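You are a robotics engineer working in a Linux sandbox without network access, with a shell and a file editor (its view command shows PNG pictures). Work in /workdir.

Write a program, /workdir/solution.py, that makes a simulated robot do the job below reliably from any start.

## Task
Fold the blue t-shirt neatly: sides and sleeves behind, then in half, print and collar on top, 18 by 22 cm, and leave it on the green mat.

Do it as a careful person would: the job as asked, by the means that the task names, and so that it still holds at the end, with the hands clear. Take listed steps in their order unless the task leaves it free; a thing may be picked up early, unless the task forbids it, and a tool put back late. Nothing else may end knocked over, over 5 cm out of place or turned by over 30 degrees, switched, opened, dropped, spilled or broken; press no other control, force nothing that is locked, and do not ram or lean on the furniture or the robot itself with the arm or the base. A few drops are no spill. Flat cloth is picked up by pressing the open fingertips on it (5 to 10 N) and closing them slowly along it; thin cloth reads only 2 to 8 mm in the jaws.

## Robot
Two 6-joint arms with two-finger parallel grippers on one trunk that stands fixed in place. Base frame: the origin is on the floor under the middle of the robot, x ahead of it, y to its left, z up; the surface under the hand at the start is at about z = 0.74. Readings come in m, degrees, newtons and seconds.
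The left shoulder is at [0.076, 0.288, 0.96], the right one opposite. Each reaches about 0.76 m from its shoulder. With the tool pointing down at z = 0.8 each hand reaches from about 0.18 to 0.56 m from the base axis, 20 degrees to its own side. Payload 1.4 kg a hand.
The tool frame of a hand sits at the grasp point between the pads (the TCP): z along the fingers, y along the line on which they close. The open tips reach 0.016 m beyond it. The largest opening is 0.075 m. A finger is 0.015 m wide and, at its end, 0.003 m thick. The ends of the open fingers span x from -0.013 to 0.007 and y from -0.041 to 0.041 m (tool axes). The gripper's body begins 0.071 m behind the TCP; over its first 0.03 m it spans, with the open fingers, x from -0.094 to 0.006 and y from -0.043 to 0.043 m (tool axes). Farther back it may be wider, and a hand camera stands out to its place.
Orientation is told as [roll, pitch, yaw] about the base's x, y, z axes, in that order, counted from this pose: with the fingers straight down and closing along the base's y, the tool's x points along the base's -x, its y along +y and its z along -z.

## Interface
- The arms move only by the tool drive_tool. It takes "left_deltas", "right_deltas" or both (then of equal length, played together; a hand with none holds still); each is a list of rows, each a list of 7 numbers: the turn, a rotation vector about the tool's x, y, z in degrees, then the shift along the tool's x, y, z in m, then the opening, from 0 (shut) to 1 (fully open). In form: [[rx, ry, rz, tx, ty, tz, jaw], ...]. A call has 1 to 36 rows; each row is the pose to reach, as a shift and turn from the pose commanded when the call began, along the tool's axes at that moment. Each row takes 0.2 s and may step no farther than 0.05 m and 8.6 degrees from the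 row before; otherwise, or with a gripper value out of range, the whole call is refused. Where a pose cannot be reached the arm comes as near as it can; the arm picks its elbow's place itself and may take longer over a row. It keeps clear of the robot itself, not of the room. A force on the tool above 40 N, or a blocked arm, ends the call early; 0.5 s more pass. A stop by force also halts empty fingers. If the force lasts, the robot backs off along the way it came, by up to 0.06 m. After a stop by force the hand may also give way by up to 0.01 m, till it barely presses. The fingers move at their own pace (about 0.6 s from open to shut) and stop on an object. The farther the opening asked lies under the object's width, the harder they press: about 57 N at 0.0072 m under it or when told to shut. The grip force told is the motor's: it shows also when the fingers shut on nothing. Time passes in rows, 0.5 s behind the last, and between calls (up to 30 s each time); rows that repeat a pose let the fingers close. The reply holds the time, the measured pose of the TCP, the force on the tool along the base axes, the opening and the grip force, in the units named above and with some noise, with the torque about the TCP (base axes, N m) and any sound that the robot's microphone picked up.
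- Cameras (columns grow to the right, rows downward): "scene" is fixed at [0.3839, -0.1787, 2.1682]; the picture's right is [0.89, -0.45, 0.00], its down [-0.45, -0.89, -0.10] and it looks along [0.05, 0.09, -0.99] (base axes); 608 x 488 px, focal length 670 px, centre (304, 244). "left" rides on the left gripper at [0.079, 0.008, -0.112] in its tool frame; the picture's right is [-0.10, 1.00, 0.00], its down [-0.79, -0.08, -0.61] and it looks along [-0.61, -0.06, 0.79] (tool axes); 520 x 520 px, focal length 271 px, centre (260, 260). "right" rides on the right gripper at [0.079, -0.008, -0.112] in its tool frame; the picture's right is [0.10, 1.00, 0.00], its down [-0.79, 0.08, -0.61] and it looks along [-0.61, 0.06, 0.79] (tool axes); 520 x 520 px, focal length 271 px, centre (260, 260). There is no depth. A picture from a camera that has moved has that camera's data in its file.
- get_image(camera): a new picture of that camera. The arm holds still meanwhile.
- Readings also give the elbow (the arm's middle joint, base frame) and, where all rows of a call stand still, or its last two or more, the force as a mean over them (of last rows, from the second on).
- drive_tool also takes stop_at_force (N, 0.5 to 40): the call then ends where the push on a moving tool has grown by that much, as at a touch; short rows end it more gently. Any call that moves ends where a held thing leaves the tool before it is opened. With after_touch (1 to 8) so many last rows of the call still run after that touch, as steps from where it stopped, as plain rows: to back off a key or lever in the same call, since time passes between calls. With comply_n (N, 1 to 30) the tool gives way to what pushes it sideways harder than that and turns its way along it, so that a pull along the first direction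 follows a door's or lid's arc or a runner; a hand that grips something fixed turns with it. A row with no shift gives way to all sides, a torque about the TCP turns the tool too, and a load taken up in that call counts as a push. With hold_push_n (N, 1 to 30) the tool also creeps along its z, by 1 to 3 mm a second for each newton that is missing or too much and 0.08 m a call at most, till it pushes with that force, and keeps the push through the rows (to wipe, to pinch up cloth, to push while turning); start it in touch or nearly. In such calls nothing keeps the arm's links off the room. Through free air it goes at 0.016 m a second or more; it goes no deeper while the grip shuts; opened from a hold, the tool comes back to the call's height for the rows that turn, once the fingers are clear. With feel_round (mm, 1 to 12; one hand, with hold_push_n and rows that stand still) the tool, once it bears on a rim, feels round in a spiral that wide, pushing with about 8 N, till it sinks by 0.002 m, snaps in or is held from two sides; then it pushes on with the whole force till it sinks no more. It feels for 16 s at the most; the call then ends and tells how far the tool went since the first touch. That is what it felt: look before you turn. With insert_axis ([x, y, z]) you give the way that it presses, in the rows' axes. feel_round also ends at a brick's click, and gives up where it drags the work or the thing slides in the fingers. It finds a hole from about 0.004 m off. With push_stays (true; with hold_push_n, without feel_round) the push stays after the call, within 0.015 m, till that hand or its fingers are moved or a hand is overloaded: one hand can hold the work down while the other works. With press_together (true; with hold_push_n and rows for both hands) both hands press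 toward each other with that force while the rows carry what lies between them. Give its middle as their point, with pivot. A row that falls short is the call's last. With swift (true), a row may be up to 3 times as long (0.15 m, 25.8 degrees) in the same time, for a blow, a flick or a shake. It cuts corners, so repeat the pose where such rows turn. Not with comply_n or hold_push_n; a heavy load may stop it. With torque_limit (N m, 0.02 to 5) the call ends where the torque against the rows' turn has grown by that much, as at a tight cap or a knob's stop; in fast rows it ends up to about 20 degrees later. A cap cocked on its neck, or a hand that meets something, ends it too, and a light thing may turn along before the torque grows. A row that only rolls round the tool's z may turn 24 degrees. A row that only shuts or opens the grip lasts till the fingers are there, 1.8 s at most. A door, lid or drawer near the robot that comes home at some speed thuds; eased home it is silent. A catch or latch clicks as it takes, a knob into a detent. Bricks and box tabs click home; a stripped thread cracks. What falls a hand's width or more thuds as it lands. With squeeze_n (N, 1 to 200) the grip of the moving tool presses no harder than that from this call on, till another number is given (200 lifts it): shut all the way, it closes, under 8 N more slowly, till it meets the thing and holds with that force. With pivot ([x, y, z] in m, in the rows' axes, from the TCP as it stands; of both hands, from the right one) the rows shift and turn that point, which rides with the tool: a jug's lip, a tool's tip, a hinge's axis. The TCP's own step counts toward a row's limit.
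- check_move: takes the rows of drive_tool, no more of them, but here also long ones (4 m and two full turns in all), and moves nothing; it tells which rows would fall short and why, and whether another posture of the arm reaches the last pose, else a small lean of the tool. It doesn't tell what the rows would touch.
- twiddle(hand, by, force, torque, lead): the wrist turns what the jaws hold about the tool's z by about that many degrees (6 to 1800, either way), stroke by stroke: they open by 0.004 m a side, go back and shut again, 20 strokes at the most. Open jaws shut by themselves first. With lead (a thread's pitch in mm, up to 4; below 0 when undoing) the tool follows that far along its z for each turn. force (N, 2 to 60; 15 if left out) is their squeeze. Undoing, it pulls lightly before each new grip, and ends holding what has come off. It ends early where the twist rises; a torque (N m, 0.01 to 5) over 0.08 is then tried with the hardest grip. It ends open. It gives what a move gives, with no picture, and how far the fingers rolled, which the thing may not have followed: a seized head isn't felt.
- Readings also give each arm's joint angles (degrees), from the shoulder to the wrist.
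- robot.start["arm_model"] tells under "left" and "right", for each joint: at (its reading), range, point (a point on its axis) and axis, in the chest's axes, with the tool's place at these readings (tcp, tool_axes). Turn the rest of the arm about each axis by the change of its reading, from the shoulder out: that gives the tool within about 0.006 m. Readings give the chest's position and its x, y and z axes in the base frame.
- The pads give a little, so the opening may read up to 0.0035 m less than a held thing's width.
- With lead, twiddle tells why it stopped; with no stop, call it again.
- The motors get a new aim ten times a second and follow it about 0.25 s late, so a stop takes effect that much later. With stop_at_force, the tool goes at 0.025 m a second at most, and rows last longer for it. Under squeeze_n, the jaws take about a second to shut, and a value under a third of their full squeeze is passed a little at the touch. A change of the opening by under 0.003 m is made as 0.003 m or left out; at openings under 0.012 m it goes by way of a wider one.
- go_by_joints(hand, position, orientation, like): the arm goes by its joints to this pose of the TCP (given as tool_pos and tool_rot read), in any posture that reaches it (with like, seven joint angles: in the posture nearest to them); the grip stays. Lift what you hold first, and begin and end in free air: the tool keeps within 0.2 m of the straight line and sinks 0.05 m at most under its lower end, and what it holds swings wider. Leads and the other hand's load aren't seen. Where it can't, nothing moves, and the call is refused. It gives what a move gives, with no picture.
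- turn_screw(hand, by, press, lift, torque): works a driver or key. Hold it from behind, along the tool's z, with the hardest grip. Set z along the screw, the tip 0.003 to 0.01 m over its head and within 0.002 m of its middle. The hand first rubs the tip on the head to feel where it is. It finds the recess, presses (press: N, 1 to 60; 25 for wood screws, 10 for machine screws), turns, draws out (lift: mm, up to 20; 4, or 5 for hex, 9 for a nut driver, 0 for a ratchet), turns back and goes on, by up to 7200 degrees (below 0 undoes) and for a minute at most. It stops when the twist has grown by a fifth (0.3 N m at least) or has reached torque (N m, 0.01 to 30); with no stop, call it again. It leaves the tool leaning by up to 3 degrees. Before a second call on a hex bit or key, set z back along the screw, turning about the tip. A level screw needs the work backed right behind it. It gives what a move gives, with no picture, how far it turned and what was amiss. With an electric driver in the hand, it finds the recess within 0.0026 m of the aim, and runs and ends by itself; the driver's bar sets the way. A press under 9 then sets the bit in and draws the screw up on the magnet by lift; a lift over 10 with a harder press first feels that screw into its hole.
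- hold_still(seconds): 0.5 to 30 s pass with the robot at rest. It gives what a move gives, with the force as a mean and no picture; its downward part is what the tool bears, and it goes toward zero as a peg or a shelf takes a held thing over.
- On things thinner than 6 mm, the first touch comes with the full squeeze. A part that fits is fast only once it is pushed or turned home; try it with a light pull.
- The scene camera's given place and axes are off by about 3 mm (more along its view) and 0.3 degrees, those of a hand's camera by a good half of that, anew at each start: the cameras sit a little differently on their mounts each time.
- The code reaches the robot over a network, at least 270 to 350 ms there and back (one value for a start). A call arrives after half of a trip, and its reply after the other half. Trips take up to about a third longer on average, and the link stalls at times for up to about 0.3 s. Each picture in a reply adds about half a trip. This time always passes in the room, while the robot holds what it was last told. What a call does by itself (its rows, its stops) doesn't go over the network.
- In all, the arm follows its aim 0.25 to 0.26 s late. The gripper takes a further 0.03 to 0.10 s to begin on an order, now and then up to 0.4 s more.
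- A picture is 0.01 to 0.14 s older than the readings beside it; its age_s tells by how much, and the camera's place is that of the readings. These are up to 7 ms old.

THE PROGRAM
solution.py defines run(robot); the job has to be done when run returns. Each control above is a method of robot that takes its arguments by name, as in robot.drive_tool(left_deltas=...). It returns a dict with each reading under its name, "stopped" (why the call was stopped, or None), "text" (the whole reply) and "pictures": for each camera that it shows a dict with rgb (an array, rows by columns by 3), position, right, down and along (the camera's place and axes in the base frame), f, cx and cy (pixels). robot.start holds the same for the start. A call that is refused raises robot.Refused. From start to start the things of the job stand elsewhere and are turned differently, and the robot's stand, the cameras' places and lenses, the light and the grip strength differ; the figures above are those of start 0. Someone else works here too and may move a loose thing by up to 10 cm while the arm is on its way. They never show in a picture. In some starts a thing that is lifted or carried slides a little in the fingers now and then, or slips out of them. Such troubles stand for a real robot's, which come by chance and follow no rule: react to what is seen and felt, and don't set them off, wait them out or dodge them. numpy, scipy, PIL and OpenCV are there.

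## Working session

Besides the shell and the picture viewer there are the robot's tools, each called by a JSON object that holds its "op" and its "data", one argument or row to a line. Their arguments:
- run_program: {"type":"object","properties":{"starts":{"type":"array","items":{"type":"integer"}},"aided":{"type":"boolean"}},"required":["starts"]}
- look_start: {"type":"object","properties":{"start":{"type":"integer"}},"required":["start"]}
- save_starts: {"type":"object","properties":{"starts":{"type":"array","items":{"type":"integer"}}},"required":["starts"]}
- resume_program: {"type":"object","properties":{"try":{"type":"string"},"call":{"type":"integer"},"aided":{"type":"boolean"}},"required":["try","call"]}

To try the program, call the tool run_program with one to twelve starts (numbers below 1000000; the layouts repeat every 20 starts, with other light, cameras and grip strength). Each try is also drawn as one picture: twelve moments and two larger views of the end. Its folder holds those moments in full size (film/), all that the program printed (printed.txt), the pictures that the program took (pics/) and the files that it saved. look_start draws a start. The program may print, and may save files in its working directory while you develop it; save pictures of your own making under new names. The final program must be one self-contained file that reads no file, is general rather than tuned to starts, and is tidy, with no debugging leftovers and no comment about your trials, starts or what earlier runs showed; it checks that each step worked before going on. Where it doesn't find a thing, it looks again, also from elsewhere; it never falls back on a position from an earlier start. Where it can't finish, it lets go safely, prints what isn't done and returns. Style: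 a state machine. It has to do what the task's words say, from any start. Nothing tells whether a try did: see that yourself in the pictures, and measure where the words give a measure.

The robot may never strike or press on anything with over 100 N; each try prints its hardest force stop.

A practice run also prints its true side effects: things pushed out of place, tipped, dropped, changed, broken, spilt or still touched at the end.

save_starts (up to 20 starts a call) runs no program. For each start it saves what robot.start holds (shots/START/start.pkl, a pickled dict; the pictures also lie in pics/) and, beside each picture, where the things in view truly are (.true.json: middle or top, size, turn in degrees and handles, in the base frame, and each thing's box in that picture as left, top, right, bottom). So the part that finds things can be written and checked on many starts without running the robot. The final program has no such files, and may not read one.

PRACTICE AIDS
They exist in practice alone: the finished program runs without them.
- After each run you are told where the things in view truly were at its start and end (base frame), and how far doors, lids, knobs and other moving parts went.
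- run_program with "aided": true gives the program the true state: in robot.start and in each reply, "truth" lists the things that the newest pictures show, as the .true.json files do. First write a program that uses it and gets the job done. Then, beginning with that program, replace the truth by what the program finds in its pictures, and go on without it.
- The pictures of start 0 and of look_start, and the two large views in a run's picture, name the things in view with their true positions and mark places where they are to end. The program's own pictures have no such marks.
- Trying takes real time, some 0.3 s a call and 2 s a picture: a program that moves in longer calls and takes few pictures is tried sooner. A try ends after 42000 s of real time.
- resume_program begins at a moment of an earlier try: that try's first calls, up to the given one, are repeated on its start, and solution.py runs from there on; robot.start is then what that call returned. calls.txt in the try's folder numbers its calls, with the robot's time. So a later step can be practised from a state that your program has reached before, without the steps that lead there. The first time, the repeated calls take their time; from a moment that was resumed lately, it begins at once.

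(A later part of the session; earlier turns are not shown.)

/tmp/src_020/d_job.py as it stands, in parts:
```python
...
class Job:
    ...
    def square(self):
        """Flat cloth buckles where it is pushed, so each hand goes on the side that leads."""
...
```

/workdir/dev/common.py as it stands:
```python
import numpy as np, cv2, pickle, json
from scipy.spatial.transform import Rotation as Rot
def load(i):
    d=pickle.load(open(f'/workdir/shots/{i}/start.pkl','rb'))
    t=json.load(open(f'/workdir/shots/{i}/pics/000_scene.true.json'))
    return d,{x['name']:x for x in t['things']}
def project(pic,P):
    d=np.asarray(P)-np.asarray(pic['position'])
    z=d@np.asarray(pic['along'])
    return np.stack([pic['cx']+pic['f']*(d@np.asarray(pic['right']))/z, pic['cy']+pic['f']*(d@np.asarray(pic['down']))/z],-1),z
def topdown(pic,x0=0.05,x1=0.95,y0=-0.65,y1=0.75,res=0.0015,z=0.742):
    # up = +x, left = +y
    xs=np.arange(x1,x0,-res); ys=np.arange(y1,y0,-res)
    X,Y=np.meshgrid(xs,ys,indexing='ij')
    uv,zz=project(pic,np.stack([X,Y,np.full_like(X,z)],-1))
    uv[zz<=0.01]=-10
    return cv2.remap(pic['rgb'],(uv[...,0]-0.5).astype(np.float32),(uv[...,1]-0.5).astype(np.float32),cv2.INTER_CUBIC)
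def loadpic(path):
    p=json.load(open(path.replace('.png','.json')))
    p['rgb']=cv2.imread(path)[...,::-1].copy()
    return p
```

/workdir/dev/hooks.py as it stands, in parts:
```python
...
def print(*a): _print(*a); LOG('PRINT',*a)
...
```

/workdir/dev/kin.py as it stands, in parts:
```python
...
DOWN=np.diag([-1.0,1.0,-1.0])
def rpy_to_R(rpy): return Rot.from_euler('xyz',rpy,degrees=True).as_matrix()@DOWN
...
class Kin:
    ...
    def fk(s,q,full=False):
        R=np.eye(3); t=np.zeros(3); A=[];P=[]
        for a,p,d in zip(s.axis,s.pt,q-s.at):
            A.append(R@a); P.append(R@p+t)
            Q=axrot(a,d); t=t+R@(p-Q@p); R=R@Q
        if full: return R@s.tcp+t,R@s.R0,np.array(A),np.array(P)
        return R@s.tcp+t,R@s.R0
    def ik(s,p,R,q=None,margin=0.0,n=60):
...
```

```bash
cd /workdir && for f in model7.py x6.py x6lib.py align.py al2.py kin.py; do echo "#### $f"; head -c 2600 dev/$f; echo; done; ls runs/00[2-5]* -d; ls runs/004_start14 runs/005_start14 | head -30
```

```text
#### model7.py
MODEL={'left': {'at': [35.56, 24.1, 0.0, 81.4, 74.27, 90.44, 35.53], 'range': [[-148.0, 173.0], [-88.0, 118.0], [0.0, 0.0], [2.0, 175.0], [-88.0, 88.0], [2.0, 178.0], [-118.0, 118.0]], 'point': [[0.06, 0.3, -0.0409], [0.0763, 0.2883, 0.0], [0.0763, 0.2883, 0.0], [0.1639, 0.2257, 0.241], [0.369, 0.079, 0.2334], [0.4014, 0.0559, 0.1595], [0.3696, 0.079, 0.1241]], 'axis': [[0.0, 0.0, -1.0], [0.5815, 0.8135, 0.0], [0.0, 0.0, 0.0], [0.5815, 0.8135, 0.0], [0.5815, 0.8135, 0.0], [0.8135, -0.5815, 0.0041], [-0.0078, -0.0039, 1.0]], 'slides': [False, False, False, False, False, False, False], 'tcp': [0.3266, 0.0796, -0.0073], 'tool_axes': [[-1.0, 0.0004, -0.0078], [0.0004, 1.0, 0.0039], [0.0078, 0.0039, -1.0]]}, 'right': {'at': [18.22, 16.53, 0.0, 91.74, 71.46, 89.49, 18.22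], 'range': [[-148.0, 173.0], [-88.0, 118.0], [0.0, 0.0], [2.0, 175.0], [-88.0, 88.0], [2.0, 178.0], [-118.0, 118.0]], 'point': [[0.06, -0.3, -0.0409], [0.079, -0.2937, 0.0], [0.079, -0.2937, 0.0], [0.1503, -0.2702, 0.2531], [0.3892, -0.1916, 0.2333], [0.4271, -0.1792, 0.1595], [0.3896, -0.1912, 0.124]], 'axis': [[0.0, 0.0, 1.0], [-0.3126, 0.9499, 0.0], [0.0, 0.0, 0.0], [-0.3126, 0.9499, 0.0], [-0.3126, 0.9499, 0.0], [-0.9499, -0.3126, -0.0048], [0.0017, 0.0099, -1.0]], 'slides': [False, False, False, False, False, False, False], 'tcp': [0.3458, -0.1899, -0.0071], 'tool_axes': [[-1.0, 0.0, -0.0017], [-0.0001, 1.0, 0.0099], [0.0017, 0.0099, -1.0]]}}

#### x6.py

LEANS=[0,6,-6,12,-12,18,-18,24,-24,30,-30,36,-36,42,-42]
class Job:
    def __init__(s,robot,P):
        s.robot=robot; s.P=P; s.arms=A=Arms(robot); s.L,s.R=A.hands
        v=View(robot.start['pictures']['scene']); m=v.mapped(v.blue)
        s.outline=SHIRT
        f=search(m,v.seen(),SHIRT,range(-180,180,5)); s.shirt,_=fit_outline(edge_points(v,v.blue_edge,m),f,lambda:SHIRT)
        g=largest_patch(v.mapped(v.green)); c,sz,a=cv2.minAreaRect(MAP_POINTS[g].astype(np.float32))
        s.mat,ms=fit_outline(edge_points(v,v.green_edge,g),Frame(c,a),lambda a,b:rectangle(sz[0]+a,sz[1]+b),(0.01,0.01))
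        s.mat_outline=s.mat.world(rectangle(*(sz+ms)))
        for h in A.hands: LOG('cal',A.calibrate(h,A.view(h,robot.start['pictures'][h.name]),s.shirt.world(SHIRT),s.mat_outline),np.degrees(h.wrist_error))
    def look(s,outline_of=None,spread=(),park=True):
        if park: s.arms.park()
        v=View(s.robot.get_image(camera='scene')['pictures']['scene']); m=v.mapped(v.blue,0.747)
        fixed=s.outline; outline_of=outline_of or (lambda:fixed)
        f=search(m,v.seen(),outline_of(*[0]*len(spread)),s.shirt.angle+np.arange(-20,21,5))
        pts=edge_points(v,v.blue_edge,m,0.746)
        s.shirt,x=fit_outline(pts,f,outline_of,spread); s.outline=outline_of(*x)
        d=distance_outside(s.shirt.local(pts),s.outline)
        LOG('LOOK',s.shirt.origin,s.shirt.angle,'sizes',x,'in',float(np.mean(abs(d)<0.005)),'out',float(d.max()),'inw',float(d.min()))
        return x
    def shift_seen(s,hand,frame,spot,z=CLOTH_Z):
        v=s.arms.view(hand); pts=frame.local(v.on_table(v.blue_edge,z)[0]); pts=pts[np.linalg.norm(pts-spot,axis=1)<0.09]
        if len(pts)<15: LOG('  few points',len(pts)); return frame
        x=robust_fit(lambda x:distance_outside(pts-x,s.outline)/0.0015,np.array([0.015,0.015]))
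        LOG('  seen',hand.name,x,len(pts),float(np.mean(abs(distance_outside(pts-x,s.outline))<0.003)))
        return Frame(frame.world(x),frame.angle)
    def plan_pinch(s,spots,frames,leans=None,room=0.04):
        opt={}
        for h,(e,n,depth) in spots.items():
            f=frames[h]; out=heading(f.angle+n); G=depth+0.013
            ps=[]
            for p in h.postures([f.world(e)+out*(G/2-depth)],[f.angle+n],(90,-90),leans[h] if leans else LEANS,G):
                if leans and p[0][LEAN]@f.u*e[0]>0: continue
                p[0][LEAN]-=out*s.P['bias']; ps.append(p)
            opt[h]=ps
        c=choose(opt,room)
        return c and {h:p[0] for h,p in c.items()}
    def pinch(s,spots,leans=None,room=0.04,z=CLOTH_Z):
        A=s.arms; frames={h:s.shirt for 
#### x6lib.py

LEANS=[0,6,-6,12,-12,18,-18,24,-24,30,-30,36,-36,42,-42]
class Job:
    def __init__(s,robot,P):
        s.robot=robot; s.P=P; s.arms=A=Arms(robot); s.L,s.R=A.hands
        v=View(robot.start['pictures']['scene']); m=v.mapped(v.blue)
        s.outline=SHIRT
        f=search(m,v.seen(),SHIRT,range(-180,180,5)); s.shirt,_=fit_outline(edge_points(v,v.blue_edge,m),f,lambda:SHIRT)
        g=largest_patch(v.mapped(v.green)); c,sz,a=cv2.minAreaRect(MAP_POINTS[g].astype(np.float32))
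        s.mat,ms=fit_outline(edge_points(v,v.green_edge,g),Frame(c,a),lambda a,b:rectangle(sz[0]+a,sz[1]+b),(0.01,0.01))
        s.mat_outline=s.mat.world(rectangle(*(sz+ms)))
        for h in A.hands: LOG('cal',A.calibrate(h,A.view(h,robot.start['pictures'][h.name]),s.shirt.world(SHIRT),s.mat_outline),np.degrees(h.wrist_error))
    def look(s,outline_of=None,spread=(),park=True):
        if park: s.arms.park()
        v=View(s.robot.get_image(camera='scene')['pictures']['scene']); m=v.mapped(v.blue,0.747)
        fixed=s.outline; outline_of=outline_of or (lambda:fixed)
        f=search(m,v.seen(),outline_of(*[0]*len(spread)),s.shirt.angle+np.arange(-20,21,5))
        pts=edge_points(v,v.blue_edge,m,0.746)
        s.shirt,x=fit_outline(pts,f,outline_of,spread); s.outline=outline_of(*x)
        d=distance_outside(s.shirt.local(pts),s.outline)
        LOG('LOOK',s.shirt.origin,s.shirt.angle,'sizes',x,'in',float(np.mean(abs(d)<0.005)),'out',float(d.max()),'inw',float(d.min()))
        return x
    def shift_seen(s,hand,frame,spot,z=CLOTH_Z):
        v=s.arms.view(hand); pts=frame.local(v.on_table(v.blue_edge,z)[0]); pts=pts[np.linalg.norm(pts-spot,axis=1)<0.09]
        if len(pts)<15: LOG('  few points',len(pts)); return frame
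        x=robust_fit(lambda x:distance_outside(pts-x,s.outline)/0.0015,np.array([0.015,0.015]))
        LOG('  seen',hand.name,x,len(pts),float(np.mean(abs(distance_outside(pts-x,s.outline))<0.003)))
        return Frame(frame.world(x),frame.angle)
    def plan_pinch(s,spots,frames,leans=None,room=0.04):
        opt={}
        for h,(e,n,depth) in spots.items():
            f=frames[h]; out=heading(f.angle+n); G=depth+0.013
            ps=[]
            for p in h.postures([f.world(e)+out*(G/2-depth)],[f.angle+n],(90,-90),leans[h] if leans else LEANS,G):
                if leans and p[0][LEAN]@f.u*e[0]>0: continue
                p[0][LEAN]-=out*s.P['bias']; ps.append(p)
            opt[h]=ps
        c=choose(opt,room)
        return c and {h:p[0] for h,p in c.items()}
    def pinch(s,spots,leans=None,room=0.04,z=CLOTH_Z):
        A=s.arms; frames={h:s.shirt for 
#### align.py
import sys; sys.path.insert(0,'/workdir/dev')
from common import *
from scipy.optimize import least_squares
HALF=np.array([(0.1655,0),(0.1665,0.262),(0.204,0.249),(0.258,0.338),(0.238,0.354),(0.152,0.402),(0.076,0.431),(0.054,0.447),(0.03,0.435),(0,0.432)])
POLY=np.vstack([HALF,(HALF*[-1,1])[-2::-1]])
TPL=np.array([[0.1665,0],[-0.1665,0],[-0.252,0.3465],[0.252,0.3465],[0,0.4345]])
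def sdist(P,poly):
    a=poly; b=np.roll(poly,-1,0); d=b-a
    t=np.clip(((P[:,None]-a)*d).sum(-1)/(d*d).sum(-1),0,1)
    e=P[:,None]-a-t[...,None]*d; D=np.linalg.norm(e,axis=-1); k=D.argmin(1); i=np.arange(len(P))
    s=np.sign(e[i,k,0]*d[k,1]-e[i,k,1]*d[k,0])
    return s*D[i,k]
def colours(rgb):
    l=np.log(cv2.GaussianBlur(rgb.astype(np.float32),(0,0),0.8)+8)
    return l[...,2]-l[...,0], l[...,1]-(l[...,0]+l[...,2])/2, l.mean(-1)
def edges(mask,ok,step=3):
    cs,_=cv2.findContours(mask.astype(np.uint8),cv2.RETR_LIST,cv2.CHAIN_APPROX_NONE)
    P=[c[:,0] for c in cs if len(c)>60]
    if not P: return np.zeros((0,2))
    P=np.vstack(P)[::step]; H,W=mask.shape
    k=(P[:,0]>2)&(P[:,1]>2)&(P[:,0]<W-3)&(P[:,1]<H-3)&ok[P[:,1],P[:,0]]
    return P[k]+0.5
def outline(pic):
    b,g,v=colours(pic['rgb']); blue=b>0.2; green=(g>0.23)&(b<0.3)&(b>-0.5)
    blue=cv2.morphologyEx(blue.astype(np.uint8),cv2.MORPH_OPEN,np.ones((3,3)))>0
    ref=np.median(v[blue]) if blue.any() else 4.5
    dark=(v<ref-0.25)&(b<0.15)
    dark=cv2.morphologyEx(dark.astype(np.uint8),cv2.MORPH_OPEN,np.ones((3,3)))
    ok=cv2.dilate(dark,np.ones((11,11)))==0
    return edges(blue,ok),edges(green,ok)
def back(pic,uv,z,dR=np.eye(3),dp=np.zeros(3),about=None):
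    C=np.array(pic['position']); 
    if about is not None: C=about+dR@(C-about)
    C=C+dp
    d=((uv[:,:1]-pic['cx'])*np.array(pic['right'])+(uv[:,1:]-pic['cy'])*np.array(pic['down']))/pic['f']+np.array(pic['along'])
    d=d@dR.T; t=(z-C[2])/np.minimum(d[:,2],-1e-3)
    return C[:2]+t[:,None]*d[:,:2],t
def rigid(P,T):
    a=T-T.mean(0); b=P-P.mean(0); ang=np.arctan2((a[:,0]*b[:,1]-a[:,1]*b[:,0]).sum(),(a*b).sum())
    M=np.array([[np.cos(ang),-np.sin(ang)],[np.sin(ang),np.cos(ang)]]); return M,P.mean(0)-M@T.mean(0)
def tool_of(pic,hand):
    s=1 if hand=='left' else -1
    Rc=np.array([[-0.1*s,1,0],[-0.79,-0.08*s,-0.61],[-0.61,-0.06*s,0.79]]).T
    U,_,V=np.linalg.svd(Rc); Rc=U@V
    R=np.array([pic['right'],pic['down'],pic['along']]).T@Rc.T
    return np.array(pic['position'])-R@[0.079,0.008*s,-0.112],R
def fit(pic,hand,shirt,mat):
    eb,eg=outline(pic); p,R=tool_of(pic,hand)
    sets=[(eb,shirt,0.742)]+([(eg,mat,0.743)] if mat is not None else [])
    se
#### al2.py
import sys,glob,re; sys.path.insert(0,'/workdir/dev')
from align import *
np.set_printoptions(precision=1,suppress=True,linewidth=200)
def axes(pic,h):
    p,R=tool_of(pic,h); w=p-0.186*R[:,2]; d=w[:2]-[0.06,0.3 if h=='left' else -0.3]; d/=np.linalg.norm(d)
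    side=np.array([-d[1],d[0],0]); z=R[:,2]; a5=np.cross(side,z); a5/=np.linalg.norm(a5)
    return np.array([side,a5,z]).T,p,np.array([[d[0],d[1],0],side,[0,0,1]])
for run in sorted(glob.glob('/workdir/runs/00[35]_*')):
    i=int(run.split('start')[1]); d,t=load(i); S,m=polys(t); print(run)
    for h in ('left','right'):
        for f in sorted(glob.glob(f'{run}/pics/*_{h}.png'))[:2]:
            pic=loadpic(f); x,sd,n,e,R=fit(pic,h,S,m); Ax,p,B=axes(pic,h)
            print('  ',f[-13:],'tcp',np.round(p*100),'pitch,j5,roll',np.degrees(np.linalg.solve(Ax,x[:3])),'+-',np.degrees(sd[:3]),'out,side,z',B@x[3:]*1e3,'+-',sd[3:]*1e3,n,round(e,2))

#### kin.py
import numpy as np
from scipy.spatial.transform import Rotation as Rot
DOWN=np.diag([-1.0,1.0,-1.0])
def rpy_to_R(rpy): return Rot.from_euler('xyz',rpy,degrees=True).as_matrix()@DOWN
def skew(a): return np.array([[0,-a[2],a[1]],[a[2],0,-a[0]],[-a[1],a[0],0]])
def axrot(a,t):
    K=skew(a); return np.eye(3)+np.sin(t)*K+(1-np.cos(t))*K@K
class Kin:
    def __init__(s,m,chest):
        idx=[i for i in range(7) if np.linalg.norm(m['axis'][i])>0.5]
        s.idx=idx
        s.at=np.radians(np.array(m['at'])[idx]); s.axis=np.array(m['axis'])[idx]; s.axis/=np.linalg.norm(s.axis,axis=1)[:,None]
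        s.pt=np.array(m['point'])[idx]+chest; s.rng=np.radians(np.array(m['range'])[idx])
        s.tcp=np.array(m['tcp'])+chest; s.R0=np.array(m['tool_axes']).T
    def fk(s,q,full=False):
        R=np.eye(3); t=np.zeros(3); A=[];P=[]
        for a,p,d in zip(s.axis,s.pt,q-s.at):
            A.append(R@a); P.append(R@p+t)
            Q=axrot(a,d); t=t+R@(p-Q@p); R=R@Q
        if full: return R@s.tcp+t,R@s.R0,np.array(A),np.array(P)
        return R@s.tcp+t,R@s.R0
    def ik(s,p,R,q=None,margin=0.0,n=60):
        q=s.at.copy() if q is None else q.copy()
        for _ in range(n):
            x,Rx,A,P=s.fk(q,True)
            e=np.r_[p-x,0.3*Rot.from_matrix(R@Rx.T).as_rotvec()]
            if np.linalg.norm(e)<1e-4: break
            J=np.vstack([np.cross(A,x-P).T,0.3*A.T])
            dq=J.T@np.linalg.solve(J@J.T+1e-4*np.eye(6),e)
            q=np.clip(q+dq*min(1,0.4/np.abs(dq).max()),s.rng[:,0]+margin,s.rng[:,1]-margin)
        return q,np.linalg.norm(e)

runs/002_start19
runs/003_start0
runs/003_start1
runs/003_start3
runs/003_start6
runs/004_start14
runs/005_start0
runs/005_start1
runs/005_start14
runs/005_start17
runs/005_start3
runs/005_start6
runs/004_start14:
calls.txt
film
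film.png
pics
printed.txt
solution.py

runs/005_start14:
calls.txt
film
film.png
pics
printed.txt
solution.py
```

```bash
cd /workdir && cat > dev/errfit2.py <<'E'
import sys,pickle,numpy as np
sys.path.insert(0,'/workdir/dev')
from kin import *
from common import load
D=pickle.load(open('/tmp/err.pkl','rb')); np.set_printoptions(precision=2,suppress=True,linewidth=200)
K={}
def wax(p,R,side):
    w=p-0.186*R[:,2]; d=w[:2]-[0.06,0.3*side]; d/=np.linalg.norm(d); s=np.array([-d[1],d[0],0]); a=np.cross(s,R[:,2]); return np.array([s,a/np.linalg.norm(a),R[:,2]])
def jac(k,q):
    x,R,A,P=k.fk(q,True); return np.cross(A,x-P).T,A.T,x,R
for x in D:
    i=int(x['run'].split('start')[1])%20; h=x['h']
    if (i,h) not in K:
        d,_=load(i); K[i,h]=Kin(d['arm_model'][h],np.array(d['chest position']))
    k=K[i,h]; x['k']=k; R=rpy_to_R(x['raw'][1]); q,err=k.ik(x['raw'][0],R); x['q']=q; x['ikerr']=err
    x['J']=jac(k,q); x['side']=1 if h=='left' else -1; x['lay']=i
    x['turn']=np.radians(x['e'])@wax(x['raw'][0],R,x['side']); x['model']=0.18*np.cross(x['turn'],R[:,2]-[0,0,-1])
    x['y']=-(x['s1']+x['s2'])+x['model'][:2]          # true less read
    x['yz']=(0.741+x['model'][2])-x['p'][2]
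pickle.dump(D,open('/tmp/err2.pkl','wb'))
D=[x for x in D if x['ikerr']<0.003 and np.linalg.norm(x['s2'])<0.012]; print(len(D))
groups={}
for x in D: groups.setdefault((x['h'],x['st']),[]).append(x)
def score(pred,name):
    out=[]
    for g,d in sorted(groups.items()):
        y=np.array([x['y'] for x in d]); p=np.array([pred(x)[:2] for x in d]); r=y-p; r-=r.mean(0); out.append(np.sqrt((r**2).sum(1).mean())*1e3)
    print(f'{name:28}',np.array(out),'%.2f'%np.sqrt(np.mean(np.square(out))))
print([f'{a[0]}{b[-4:]}' for a,b in sorted(groups)])
score(lambda x:np.zeros(3),'none'); score(lambda x:x['model'],'present')
def m1(x,ref=None):
    k=x['k']; Jp,Jw,p,R=jac(k,k.at); w=np.radians(x['e'])@wax(p,R,x['side'])
    if ref is not None: Jp=jac(k,k.ik(np.array(ref)*[1,x['side'],1],DOWN)[0])[0]
    dq=np.linalg.solve(np.vstack([Jp,Jw]),np.r_[0,0,0,w]); return x['J'][0]@dq
score(m1,'joints, nil at start')
for ref in ((0.33,0.15,0.8),(0.4,0.15,0.8),(0.4,0.2,0.95),(0.3,0.3,0.85)): score(lambda x:m1(x,ref),f'joints, nil at {ref}')
def m2(x,L=0.18):
    k=x['k']; p,R=k.fk(k.at); w=np.radians(x['e'])@wax(p,R,x['side'])
    return L*(np.cross(x['turn'],x['J'][3][:,2])-np.cross(w,R[:,2]))
for L in (0.1,0.14,0.18): score(lambda x:m2(x,L),f'wrist less start {L}')
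for L in (0.03,0.06,0.09,0.12,0.18): score(lambda x:L*np.cross(x['turn'],x['J'][3][:,2]),f'lever {L}')
for L in (0.03,0.06,0.09): score(lambda x:x['model']+L*np.cross(x['turn'],x['J'][3][:,2]),f'present + lever {L}')
E
python dev/errfit2.py
```

```text
407
['l_FAR', 'lHALF', 'lNEAR', 'r_FAR', 'rHALF', 'rNEAR', 'r_MAT']
none                         [ 8.73 11.67  9.29 11.17 15.69 14.34  9.45] 11.74
present                      [ 8.85 12.94  9.27 11.14 16.85 14.27 10.59] 12.28
joints, nil at start         [ 8.45 11.76  9.12  9.23 16.15 13.87 10.12] 11.55
joints, nil at (0.33, 0.15, 0.8) [ 8.33 11.74  9.4   9.16 16.62 13.85 10.09] 11.65
joints, nil at (0.4, 0.15, 0.8) [ 8.16 12.35 10.36  8.82 17.79 13.61  9.63] 11.94
joints, nil at (0.4, 0.2, 0.95) [ 8.14 12.38 10.3   8.92 17.81 13.71  9.63] 11.97
joints, nil at (0.3, 0.3, 0.85) [ 8.79 11.88  8.75  9.93 16.06 14.54 10.76] 11.82
wrist less start 0.1         [ 7.97 11.83  8.4  11.2  15.81 13.5  10.45] 11.60
wrist less start 0.14        [ 7.81 11.91  8.41 11.22 15.87 13.21 10.89] 11.62
wrist less start 0.18        [ 7.74 12.    8.63 11.25 15.95 12.94 11.34] 11.68
lever 0.03                   [ 8.53 11.65  9.32 10.35 15.36 14.05  9.21] 11.47
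lever 0.06                   [ 8.52 11.74  9.51  9.68 15.11 13.91  9.17] 11.34
lever 0.09                   [ 8.71 11.95  9.86  9.17 14.96 13.92  9.35] 11.37
lever 0.12                   [ 9.07 12.25 10.34  8.87 14.9  14.08  9.72] 11.54
lever 0.18                   [10.26 13.16 11.65  8.94 15.07 14.84 10.98] 12.32
present + lever 0.03         [ 8.66 12.87  9.32 10.35 16.53 13.96 10.29] 12.00
present + lever 0.06         [ 8.67 12.9   9.53  9.7  16.28 13.81 10.18] 11.87
present + lever 0.09         [ 8.86 13.04  9.89  9.22 16.12 13.81 10.26] 11.88
```

```bash
cd /workdir && ls && cat dev/build.sh && wc -l src/* && cat src/a_geometry.py src/b_vision.py
```

```text
dev
pics
runs
shots
solution.py
src
start0
#!/bin/bash
cd /workdir; cat src/a_geometry.py src/b_vision.py src/c_motion.py src/d_job.py "$@" > solution.py
  122 src/a_geometry.py
  188 src/b_vision.py
  418 src/c_motion.py
  462 src/d_job.py
 1190 total
"""Fold the blue t-shirt to 18 x 22 cm, print and collar on top, and leave it on the green mat."""
import collections
import contextlib
import enum
import itertools
import re

import cv2
import numpy as np
from scipy.ndimage import map_coordinates
from scipy.optimize import least_squares
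from scipy.spatial.transform import Rotation

TABLE_Z = 0.74
CLOTH_Z = 0.743
WIDTH, LENGTH = 0.18, 0.22

# The flat shirt's outline: u across, v from the middle of the hem to the collar.
HALF_OUTLINE = np.array([(0.1655, 0), (0.1665, 0.262), (0.204, 0.249), (0.258, 0.338),
                         (0.238, 0.354), (0.152, 0.402), (0.076, 0.431), (0.054, 0.447),
                         (0.03, 0.435), (0, 0.432)])
SHIRT = np.vstack([HALF_OUTLINE, (HALF_OUTLINE * [-1, 1])[-2::-1]])
SIDE_LENGTH = 0.42


class Trouble(Exception):
    """A step did not go as it should."""


class Slip(Trouble):
    """Cloth has slid out from between the fingers."""


# ---------------------------------------------------------------- plane geometry

def unit(vector):
    return np.asarray(vector, float) / np.linalg.norm(vector)


def heading(degrees):
    return np.array([np.cos(np.radians(degrees)), np.sin(np.radians(degrees))])


def bearing(vector):
    return np.degrees(np.arctan2(vector[1], vector[0]))


def wrap(degrees):
    return (degrees + 180) % 360 - 180


class Frame:
    """A place on the table: an origin, and axes u and v turned by `angle` from x and y."""

    def __init__(self, origin, angle):
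        self.origin, self.angle = np.array(origin, float), float(angle)
        self.u, self.v = heading(angle), heading(angle + 90)

    def world(self, points):
        return self.origin + np.asarray(points, float) @ [self.u, self.v]

    def local(self, points):
        return (np.asarray(points, float) - self.origin) @ np.array([self.u, self.v]).T

    @staticmethod
    def through(local, world, angle):
        """The frame of that angle which has its point `local` at `world`."""
        return Frame(np.asarray(world) - Frame((0, 0), angle).world(local), angle)

    def toward(self, goal, share, pivot):
        """The frame a share of the way to a goal, its point `pivot` going straight."""
        place = (1 - share) * self.world(pivot) + share * goal.world(pivot)
        return Frame.through(pivot, place, self.angle + share * wrap(goal.angle - self.angle))


def rectangle(width, length):
    return np.array([(1, -1), (1, 1), (-1, 1), (-1, -1)]) * [width / 2, length / 2]


def folded_in(outline, side, at_hem, at_shoulder):
    """An outline with one side folded in, along a line so far from the middle at its two ends."""
    kept = []
    for a, b in zip(outline, np.roll(outline, -1, 0)):
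        over_a, over_b = (side * u - at_hem - (at_shoulder - at_hem) * v / SIDE_LENGTH
                          for u, v in (a, b))
        if over_a <= 0:
            kept.append(a)
        if over_a * over_b < 0:
            kept.append(a + (b - a) * over_a / (over_a - over_b))
    return np.array(kept)


def with_creases(creases):
    """The shirt's outline with its sides folded in; `creases` has two distances a side."""
    outline = SHIRT
    for side, crease in creases.items():
        outline = folded_in(outline, side, *crease)
    return outline


def distance_outside(points, polygon):
    """Signed distances of points from an anticlockwise polygon, negative inside."""
    sides = np.roll(polygon, -1, 0) - polygon
    offsets = points[:, None] - polygon
    along = np.clip((offsets * sides).sum(-1) / (sides ** 2).sum(-1), 0, 1)
    distance = np.linalg.norm(offsets - along[..., None] * sides, axis=-1).min(1)
    spans = (offsets[..., 1] >= 0) != (offsets[..., 1] >= sides[:, 1])
    left = (sides[:, 0] * offsets[..., 1] - sides[:, 1] * offsets[..., 0]) * sides[:, 1] > 0
    return np.where((spans & left).sum(1) % 2, -distance, distance)


def robust_fit(misfit, spread, scales=(8, 3, 1)):
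    """The parameters that make misfit() small, outliers aside; `spread` is their expected size."""
    def residuals(x, scale):
        r = misfit(x * spread) / scale
        return np.r_[0.4 * scale * np.sign(r) * np.sqrt(np.log1p(r ** 2)), x]

    x = np.zeros(len(spread))
    for scale in scales:
        x = least_squares(residuals, x, args=(scale,), max_nfev=25).x
    return x * spread


# ---------------------------------------------------------------- seeing

MAP_CORNER, MAP_CELL, MAP_SHAPE = np.array([0.04, -0.72]), 0.002, (460, 760)
MAP_POINTS = MAP_CORNER + MAP_CELL * np.dstack(np.indices(MAP_SHAPE))


def cleaned(mask, size=3):
    return cv2.morphologyEx(mask.astype(np.uint8), cv2.MORPH_OPEN, np.ones((size, size))) > 0


def largest_patch(mask):
    """The largest connected patch of a mask, with its holes filled."""
    contours, _ = cv2.findContours(mask.astype(np.uint8), cv2.RETR_EXTERNAL, cv2.CHAIN_APPROX_NONE)
    patch = np.zeros(mask.shape, np.uint8)
    if contours:
        cv2.drawContours(patch, [max(contours, key=cv2.contourArea)], -1, 1, -1)
    return patch > 0


def grown(mask, distance):
    return cv2.distanceTransform((~mask).astype(np.uint8), cv2.DIST_L2, 3) * MAP_CELL <= distance


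def area(mask):
    return mask.sum() * MAP_CELL ** 2


def drawn(polygon):
    """A polygon on the table, as a mask of the map."""
    mask = np.zeros(MAP_SHAPE, np.uint8)
    cells = np.round((polygon - MAP_CORNER)[:, ::-1] / MAP_CELL * 16).astype(np.int32)
    return cv2.fillPoly(mask, [cells], 1, shift=4) > 0


def box_round(mask, angle):
    """The smallest rectangle round a mask of the map: its frame, nearest to `angle`, and size."""
    middle, size, turn = cv2.minAreaRect(MAP_POINTS[mask].astype(np.float32))
    quarters = round(wrap(angle - turn) / 90)
    return Frame(middle, wrap(turn + 90 * quarters)), np.array(size[::-1] if quarters % 2 else size)


class View:
    """One picture, sorted by colour, and the camera that took it."""

    def __init__(self, picture, gripper=()):
        """`gripper` lists the convex parts of a hand that stand in its own camera's way."""
        self.position = np.array(picture["position"], float)
        self.axes = np.array([picture[name] for name in ("right", "down", "along")], float)
        self.focal, self.centre = picture["f"], np.array([picture["cx"], picture["cy"]])
        logs = np.log(cv2.GaussianBlur(picture["rgb"].astype(np.float32), (0, 0), 0.8) + 8)
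        red, green, blue = logs.transpose(2, 0, 1)
        self.green = cleaned((green - (red + blue) / 2 > 0.2) & (green - red > 0.15)
                             & (green - blue > 0.1))
        self.blue = cleaned(blue - red > 0.22) & ~self.green
        self.hidden = np.zeros(self.blue.shape, np.uint8)
        for part in gripper:
            cv2.fillConvexPoly(self.hidden, cv2.convexHull(self.pixels(part).astype(np.int32)), 1)
        self.hidden = cv2.dilate(self.hidden, np.ones((9, 9))) > 0
        self.blue_edge, self.green_edge = (self._edge(mask, green, 0.8 if gripper else 0.15)
                                           for mask in (self.blue, self.green))

    def _edge(self, mask, brightness, darker):
        """Pixels where a mask ends on the table, and not at a dark part of the robot."""
        rows, columns = np.nonzero(mask[:, 1:] != mask[:, :-1])
        across = np.c_[columns + 1.0, rows + 0.5]
        rows, columns = np.nonzero(mask[1:] != mask[:-1])
        pixels = np.vstack([across, np.c_[columns + 0.5, rows + 1.0]])
        pixels = pixels[((pixels > 6) & (pixels < np.array(mask.shape[::-1]) - 6)).all(1)]
        pixels = np.random.default_rng(0).permutation(pixels)[::3]
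        down, right = np.gradient(cv2.GaussianBlur(mask.astype(np.float32), (0, 0), 2))
        columns, rows = pixels.astype(int).T
        inward = np.c_[right[rows, columns], down[rows, columns]]
        inward /= np.linalg.norm(inward, axis=1, keepdims=True) + 1e-9
        inside, *outside = (map_coordinates(brightness, (pixels + step * inward).T[::-1], order=0,
                                            mode="nearest") for step in (5, -5, -14))
        return pixels[(np.max(outside, 0) > inside - darker) & ~self.hidden[rows, columns]]

    def pixels(self, points):
        rays = (points - self.position) @ self.axes.T
        return self.centre + self.focal * rays[..., :2] / np.maximum(rays[..., 2:], 1e-3)

    def on_table(self, pixels, z=CLOTH_Z, turn=np.eye(3), position=None):
        """Where the rays through pixels meet the height z, and how far away that is."""
        position = self.position if position is None else position
        rays = np.c_[(pixels - self.centre) / self.focal, np.ones(len(pixels))] @ self.axes @ turn.T
        depth = (z - position[2]) / np.minimum(rays[:, 2], -1e-3)
        return position[:2] + depth[:, None] * rays[:, :2], depth

    def mapped(self, mask):
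        """A mask of the picture as a mask of the map."""
        pixels = self.pixels(np.dstack([MAP_POINTS, np.full(MAP_SHAPE, CLOTH_Z)])) - 0.5
        return cv2.remap(mask.astype(np.float32), pixels.astype(np.float32), None,
                         cv2.INTER_LINEAR) > 0.5

    def edge_points(self, pixels, patch):
        """The edge pixels that belong to a patch of the map, as points on the table."""
        points, _ = self.on_table(pixels)
        cells = np.round((points - MAP_CORNER) / MAP_CELL).astype(int)
        on_map = ((cells >= 0) & (cells < MAP_SHAPE)).all(1)
        rim = cv2.morphologyEx(patch.astype(np.uint8), cv2.MORPH_GRADIENT, np.ones((7, 7)))
        return points[on_map][rim[tuple(cells[on_map].T)] > 0]


def fit_outline(points, frame, outline_of, spread=()):
    """Move a frame, and set the sizes in outline_of(*sizes), so that it meets edge points."""
    middle = frame.local(points).mean(0)

    def moved(x):
        return Frame.through(middle, frame.world(middle) + x[:2], frame.angle + x[2])

    x = robust_fit(lambda x: distance_outside(moved(x).local(points), outline_of(*x[3:])) / 0.002,
                   np.array([0.03, 0.03, 6, *spread]))
    return moved(x), x[3:]


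def shift_onto(points, outline, doubt):
    """The shift, of about the size `doubt`, that lays an outline onto edge points."""
    steps = np.array(list(itertools.product(np.linspace(-2.7, 2.7, 19), repeat=2)))
    misses = [abs(distance_outside(points[:60] - step * doubt, outline)) for step in steps]
    costs = np.minimum(misses, 0.006).sum(1) / 0.004 + (steps ** 2).sum(1)
    rough = doubt * steps[costs.argmin()]
    return rough + robust_fit(lambda x: distance_outside(points - rough - x, outline) / 0.0015,
                              doubt / 3, (3, 1))


class Sight:
    """The shirt and the mat on the map of the table, from one or more views."""

    def __init__(self, *views):
        self.seen = np.any([view.mapped(~view.hidden) for view in views], 0)
        self.blue = np.any([view.mapped(view.blue) for view in views], 0)
        self.green = np.any([view.mapped(view.green) for view in views], 0)
        self.cloth, self.felt = largest_patch(self.blue), largest_patch(self.green)
        self.cloth_edge = np.vstack([v.edge_points(v.blue_edge, self.cloth) for v in views])
        self.mat_edge = np.vstack([v.edge_points(v.green_edge, self.felt) for v in views])
        self.shows_both = (min(area(self.cloth), area(self.felt)) > 0.015
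                           and min(len(self.cloth_edge), len(self.mat_edge)) > 30)

    def mat(self):
        """The mat's frame and its corners."""
        frame, size = box_round(self.felt, 0)
        frame, more = fit_outline(self.mat_edge, frame, lambda *more: rectangle(*(size + more)),
                                  (0.01, 0.01))
        return frame, frame.world(rectangle(*(size + more)))

    def silhouette(self, expected):
        """The cloth's outline; where it runs out of the picture, the expected one stands in."""
        whole = largest_patch(self.cloth | (drawn(expected) & grown(~self.seen, 0.006)))
        contours, _ = cv2.findContours(whole.astype(np.uint8), cv2.RETR_EXTERNAL,
                                       cv2.CHAIN_APPROX_NONE)
        return MAP_CORNER + MAP_CELL * contours[0][::3, 0, ::-1]

    def search(self, outline, angles):
        """The frame, roughly, in which an outline best covers the blue."""
        step = 4
        evidence = cv2.resize(np.where(self.blue, 1, -0.3 * self.seen).astype(np.float32), None,
                              fx=1 / step, fy=1 / step, interpolation=cv2.INTER_AREA)
        middle = (outline.min(0) + outline.max(0)) / 2
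        size = int(np.linalg.norm(outline - middle, axis=1).max() / (step * MAP_CELL)) + 1
        best = -np.inf, None
        for angle in angles:
            cells = Frame.through(middle, (0, 0), angle).world(outline) / (step * MAP_CELL) + size
            stamp = cv2.fillPoly(np.zeros((2 * size + 1,) * 2, np.float32),
                                 [np.round(cells[:, ::-1]).astype(np.int32)], 1)
            score = cv2.filter2D(evidence, -1, stamp, borderType=cv2.BORDER_CONSTANT)
            cell = np.array(np.unravel_index(score.argmax(), score.shape))
            if score.max() > best[0]:
                place = MAP_CORNER + MAP_CELL * (step * cell + (step - 1) / 2)
                best = score.max(), Frame.through(middle, place, angle)
        return best[1]

    def match(self, outline_of, angles, spread=()):
        """Fit outline_of(*sizes) to the cloth: the share of its edge met, the frame, the sizes."""
        rough = self.search(outline_of(*np.zeros(len(spread))), angles)
        frame, sizes = fit_outline(self.cloth_edge, rough, outline_of, spread)
        misses = distance_outside(frame.local(self.cloth_edge), outline_of(*sizes))
        return np.mean(abs(misses) < 0.006), frame, sizes

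    def shows_print(self, corners):
        inside = ~grown(~drawn(corners), 0.015)
        return area(cleaned(inside & ~self.blue & ~self.green)) > 0.001

    def has_moved(self, view):
        """Whether a later view shows cloth or mat beside where they lay; arms only hide them."""
        beside = [view.mapped(now) & grown(then, 0.12) & ~grown(then, 0.006)
                  for now, then in ((view.blue, self.cloth), (view.green, self.felt))]
        return any(area(cleaned(mask)) > 0.0015 for mask in beside)
```

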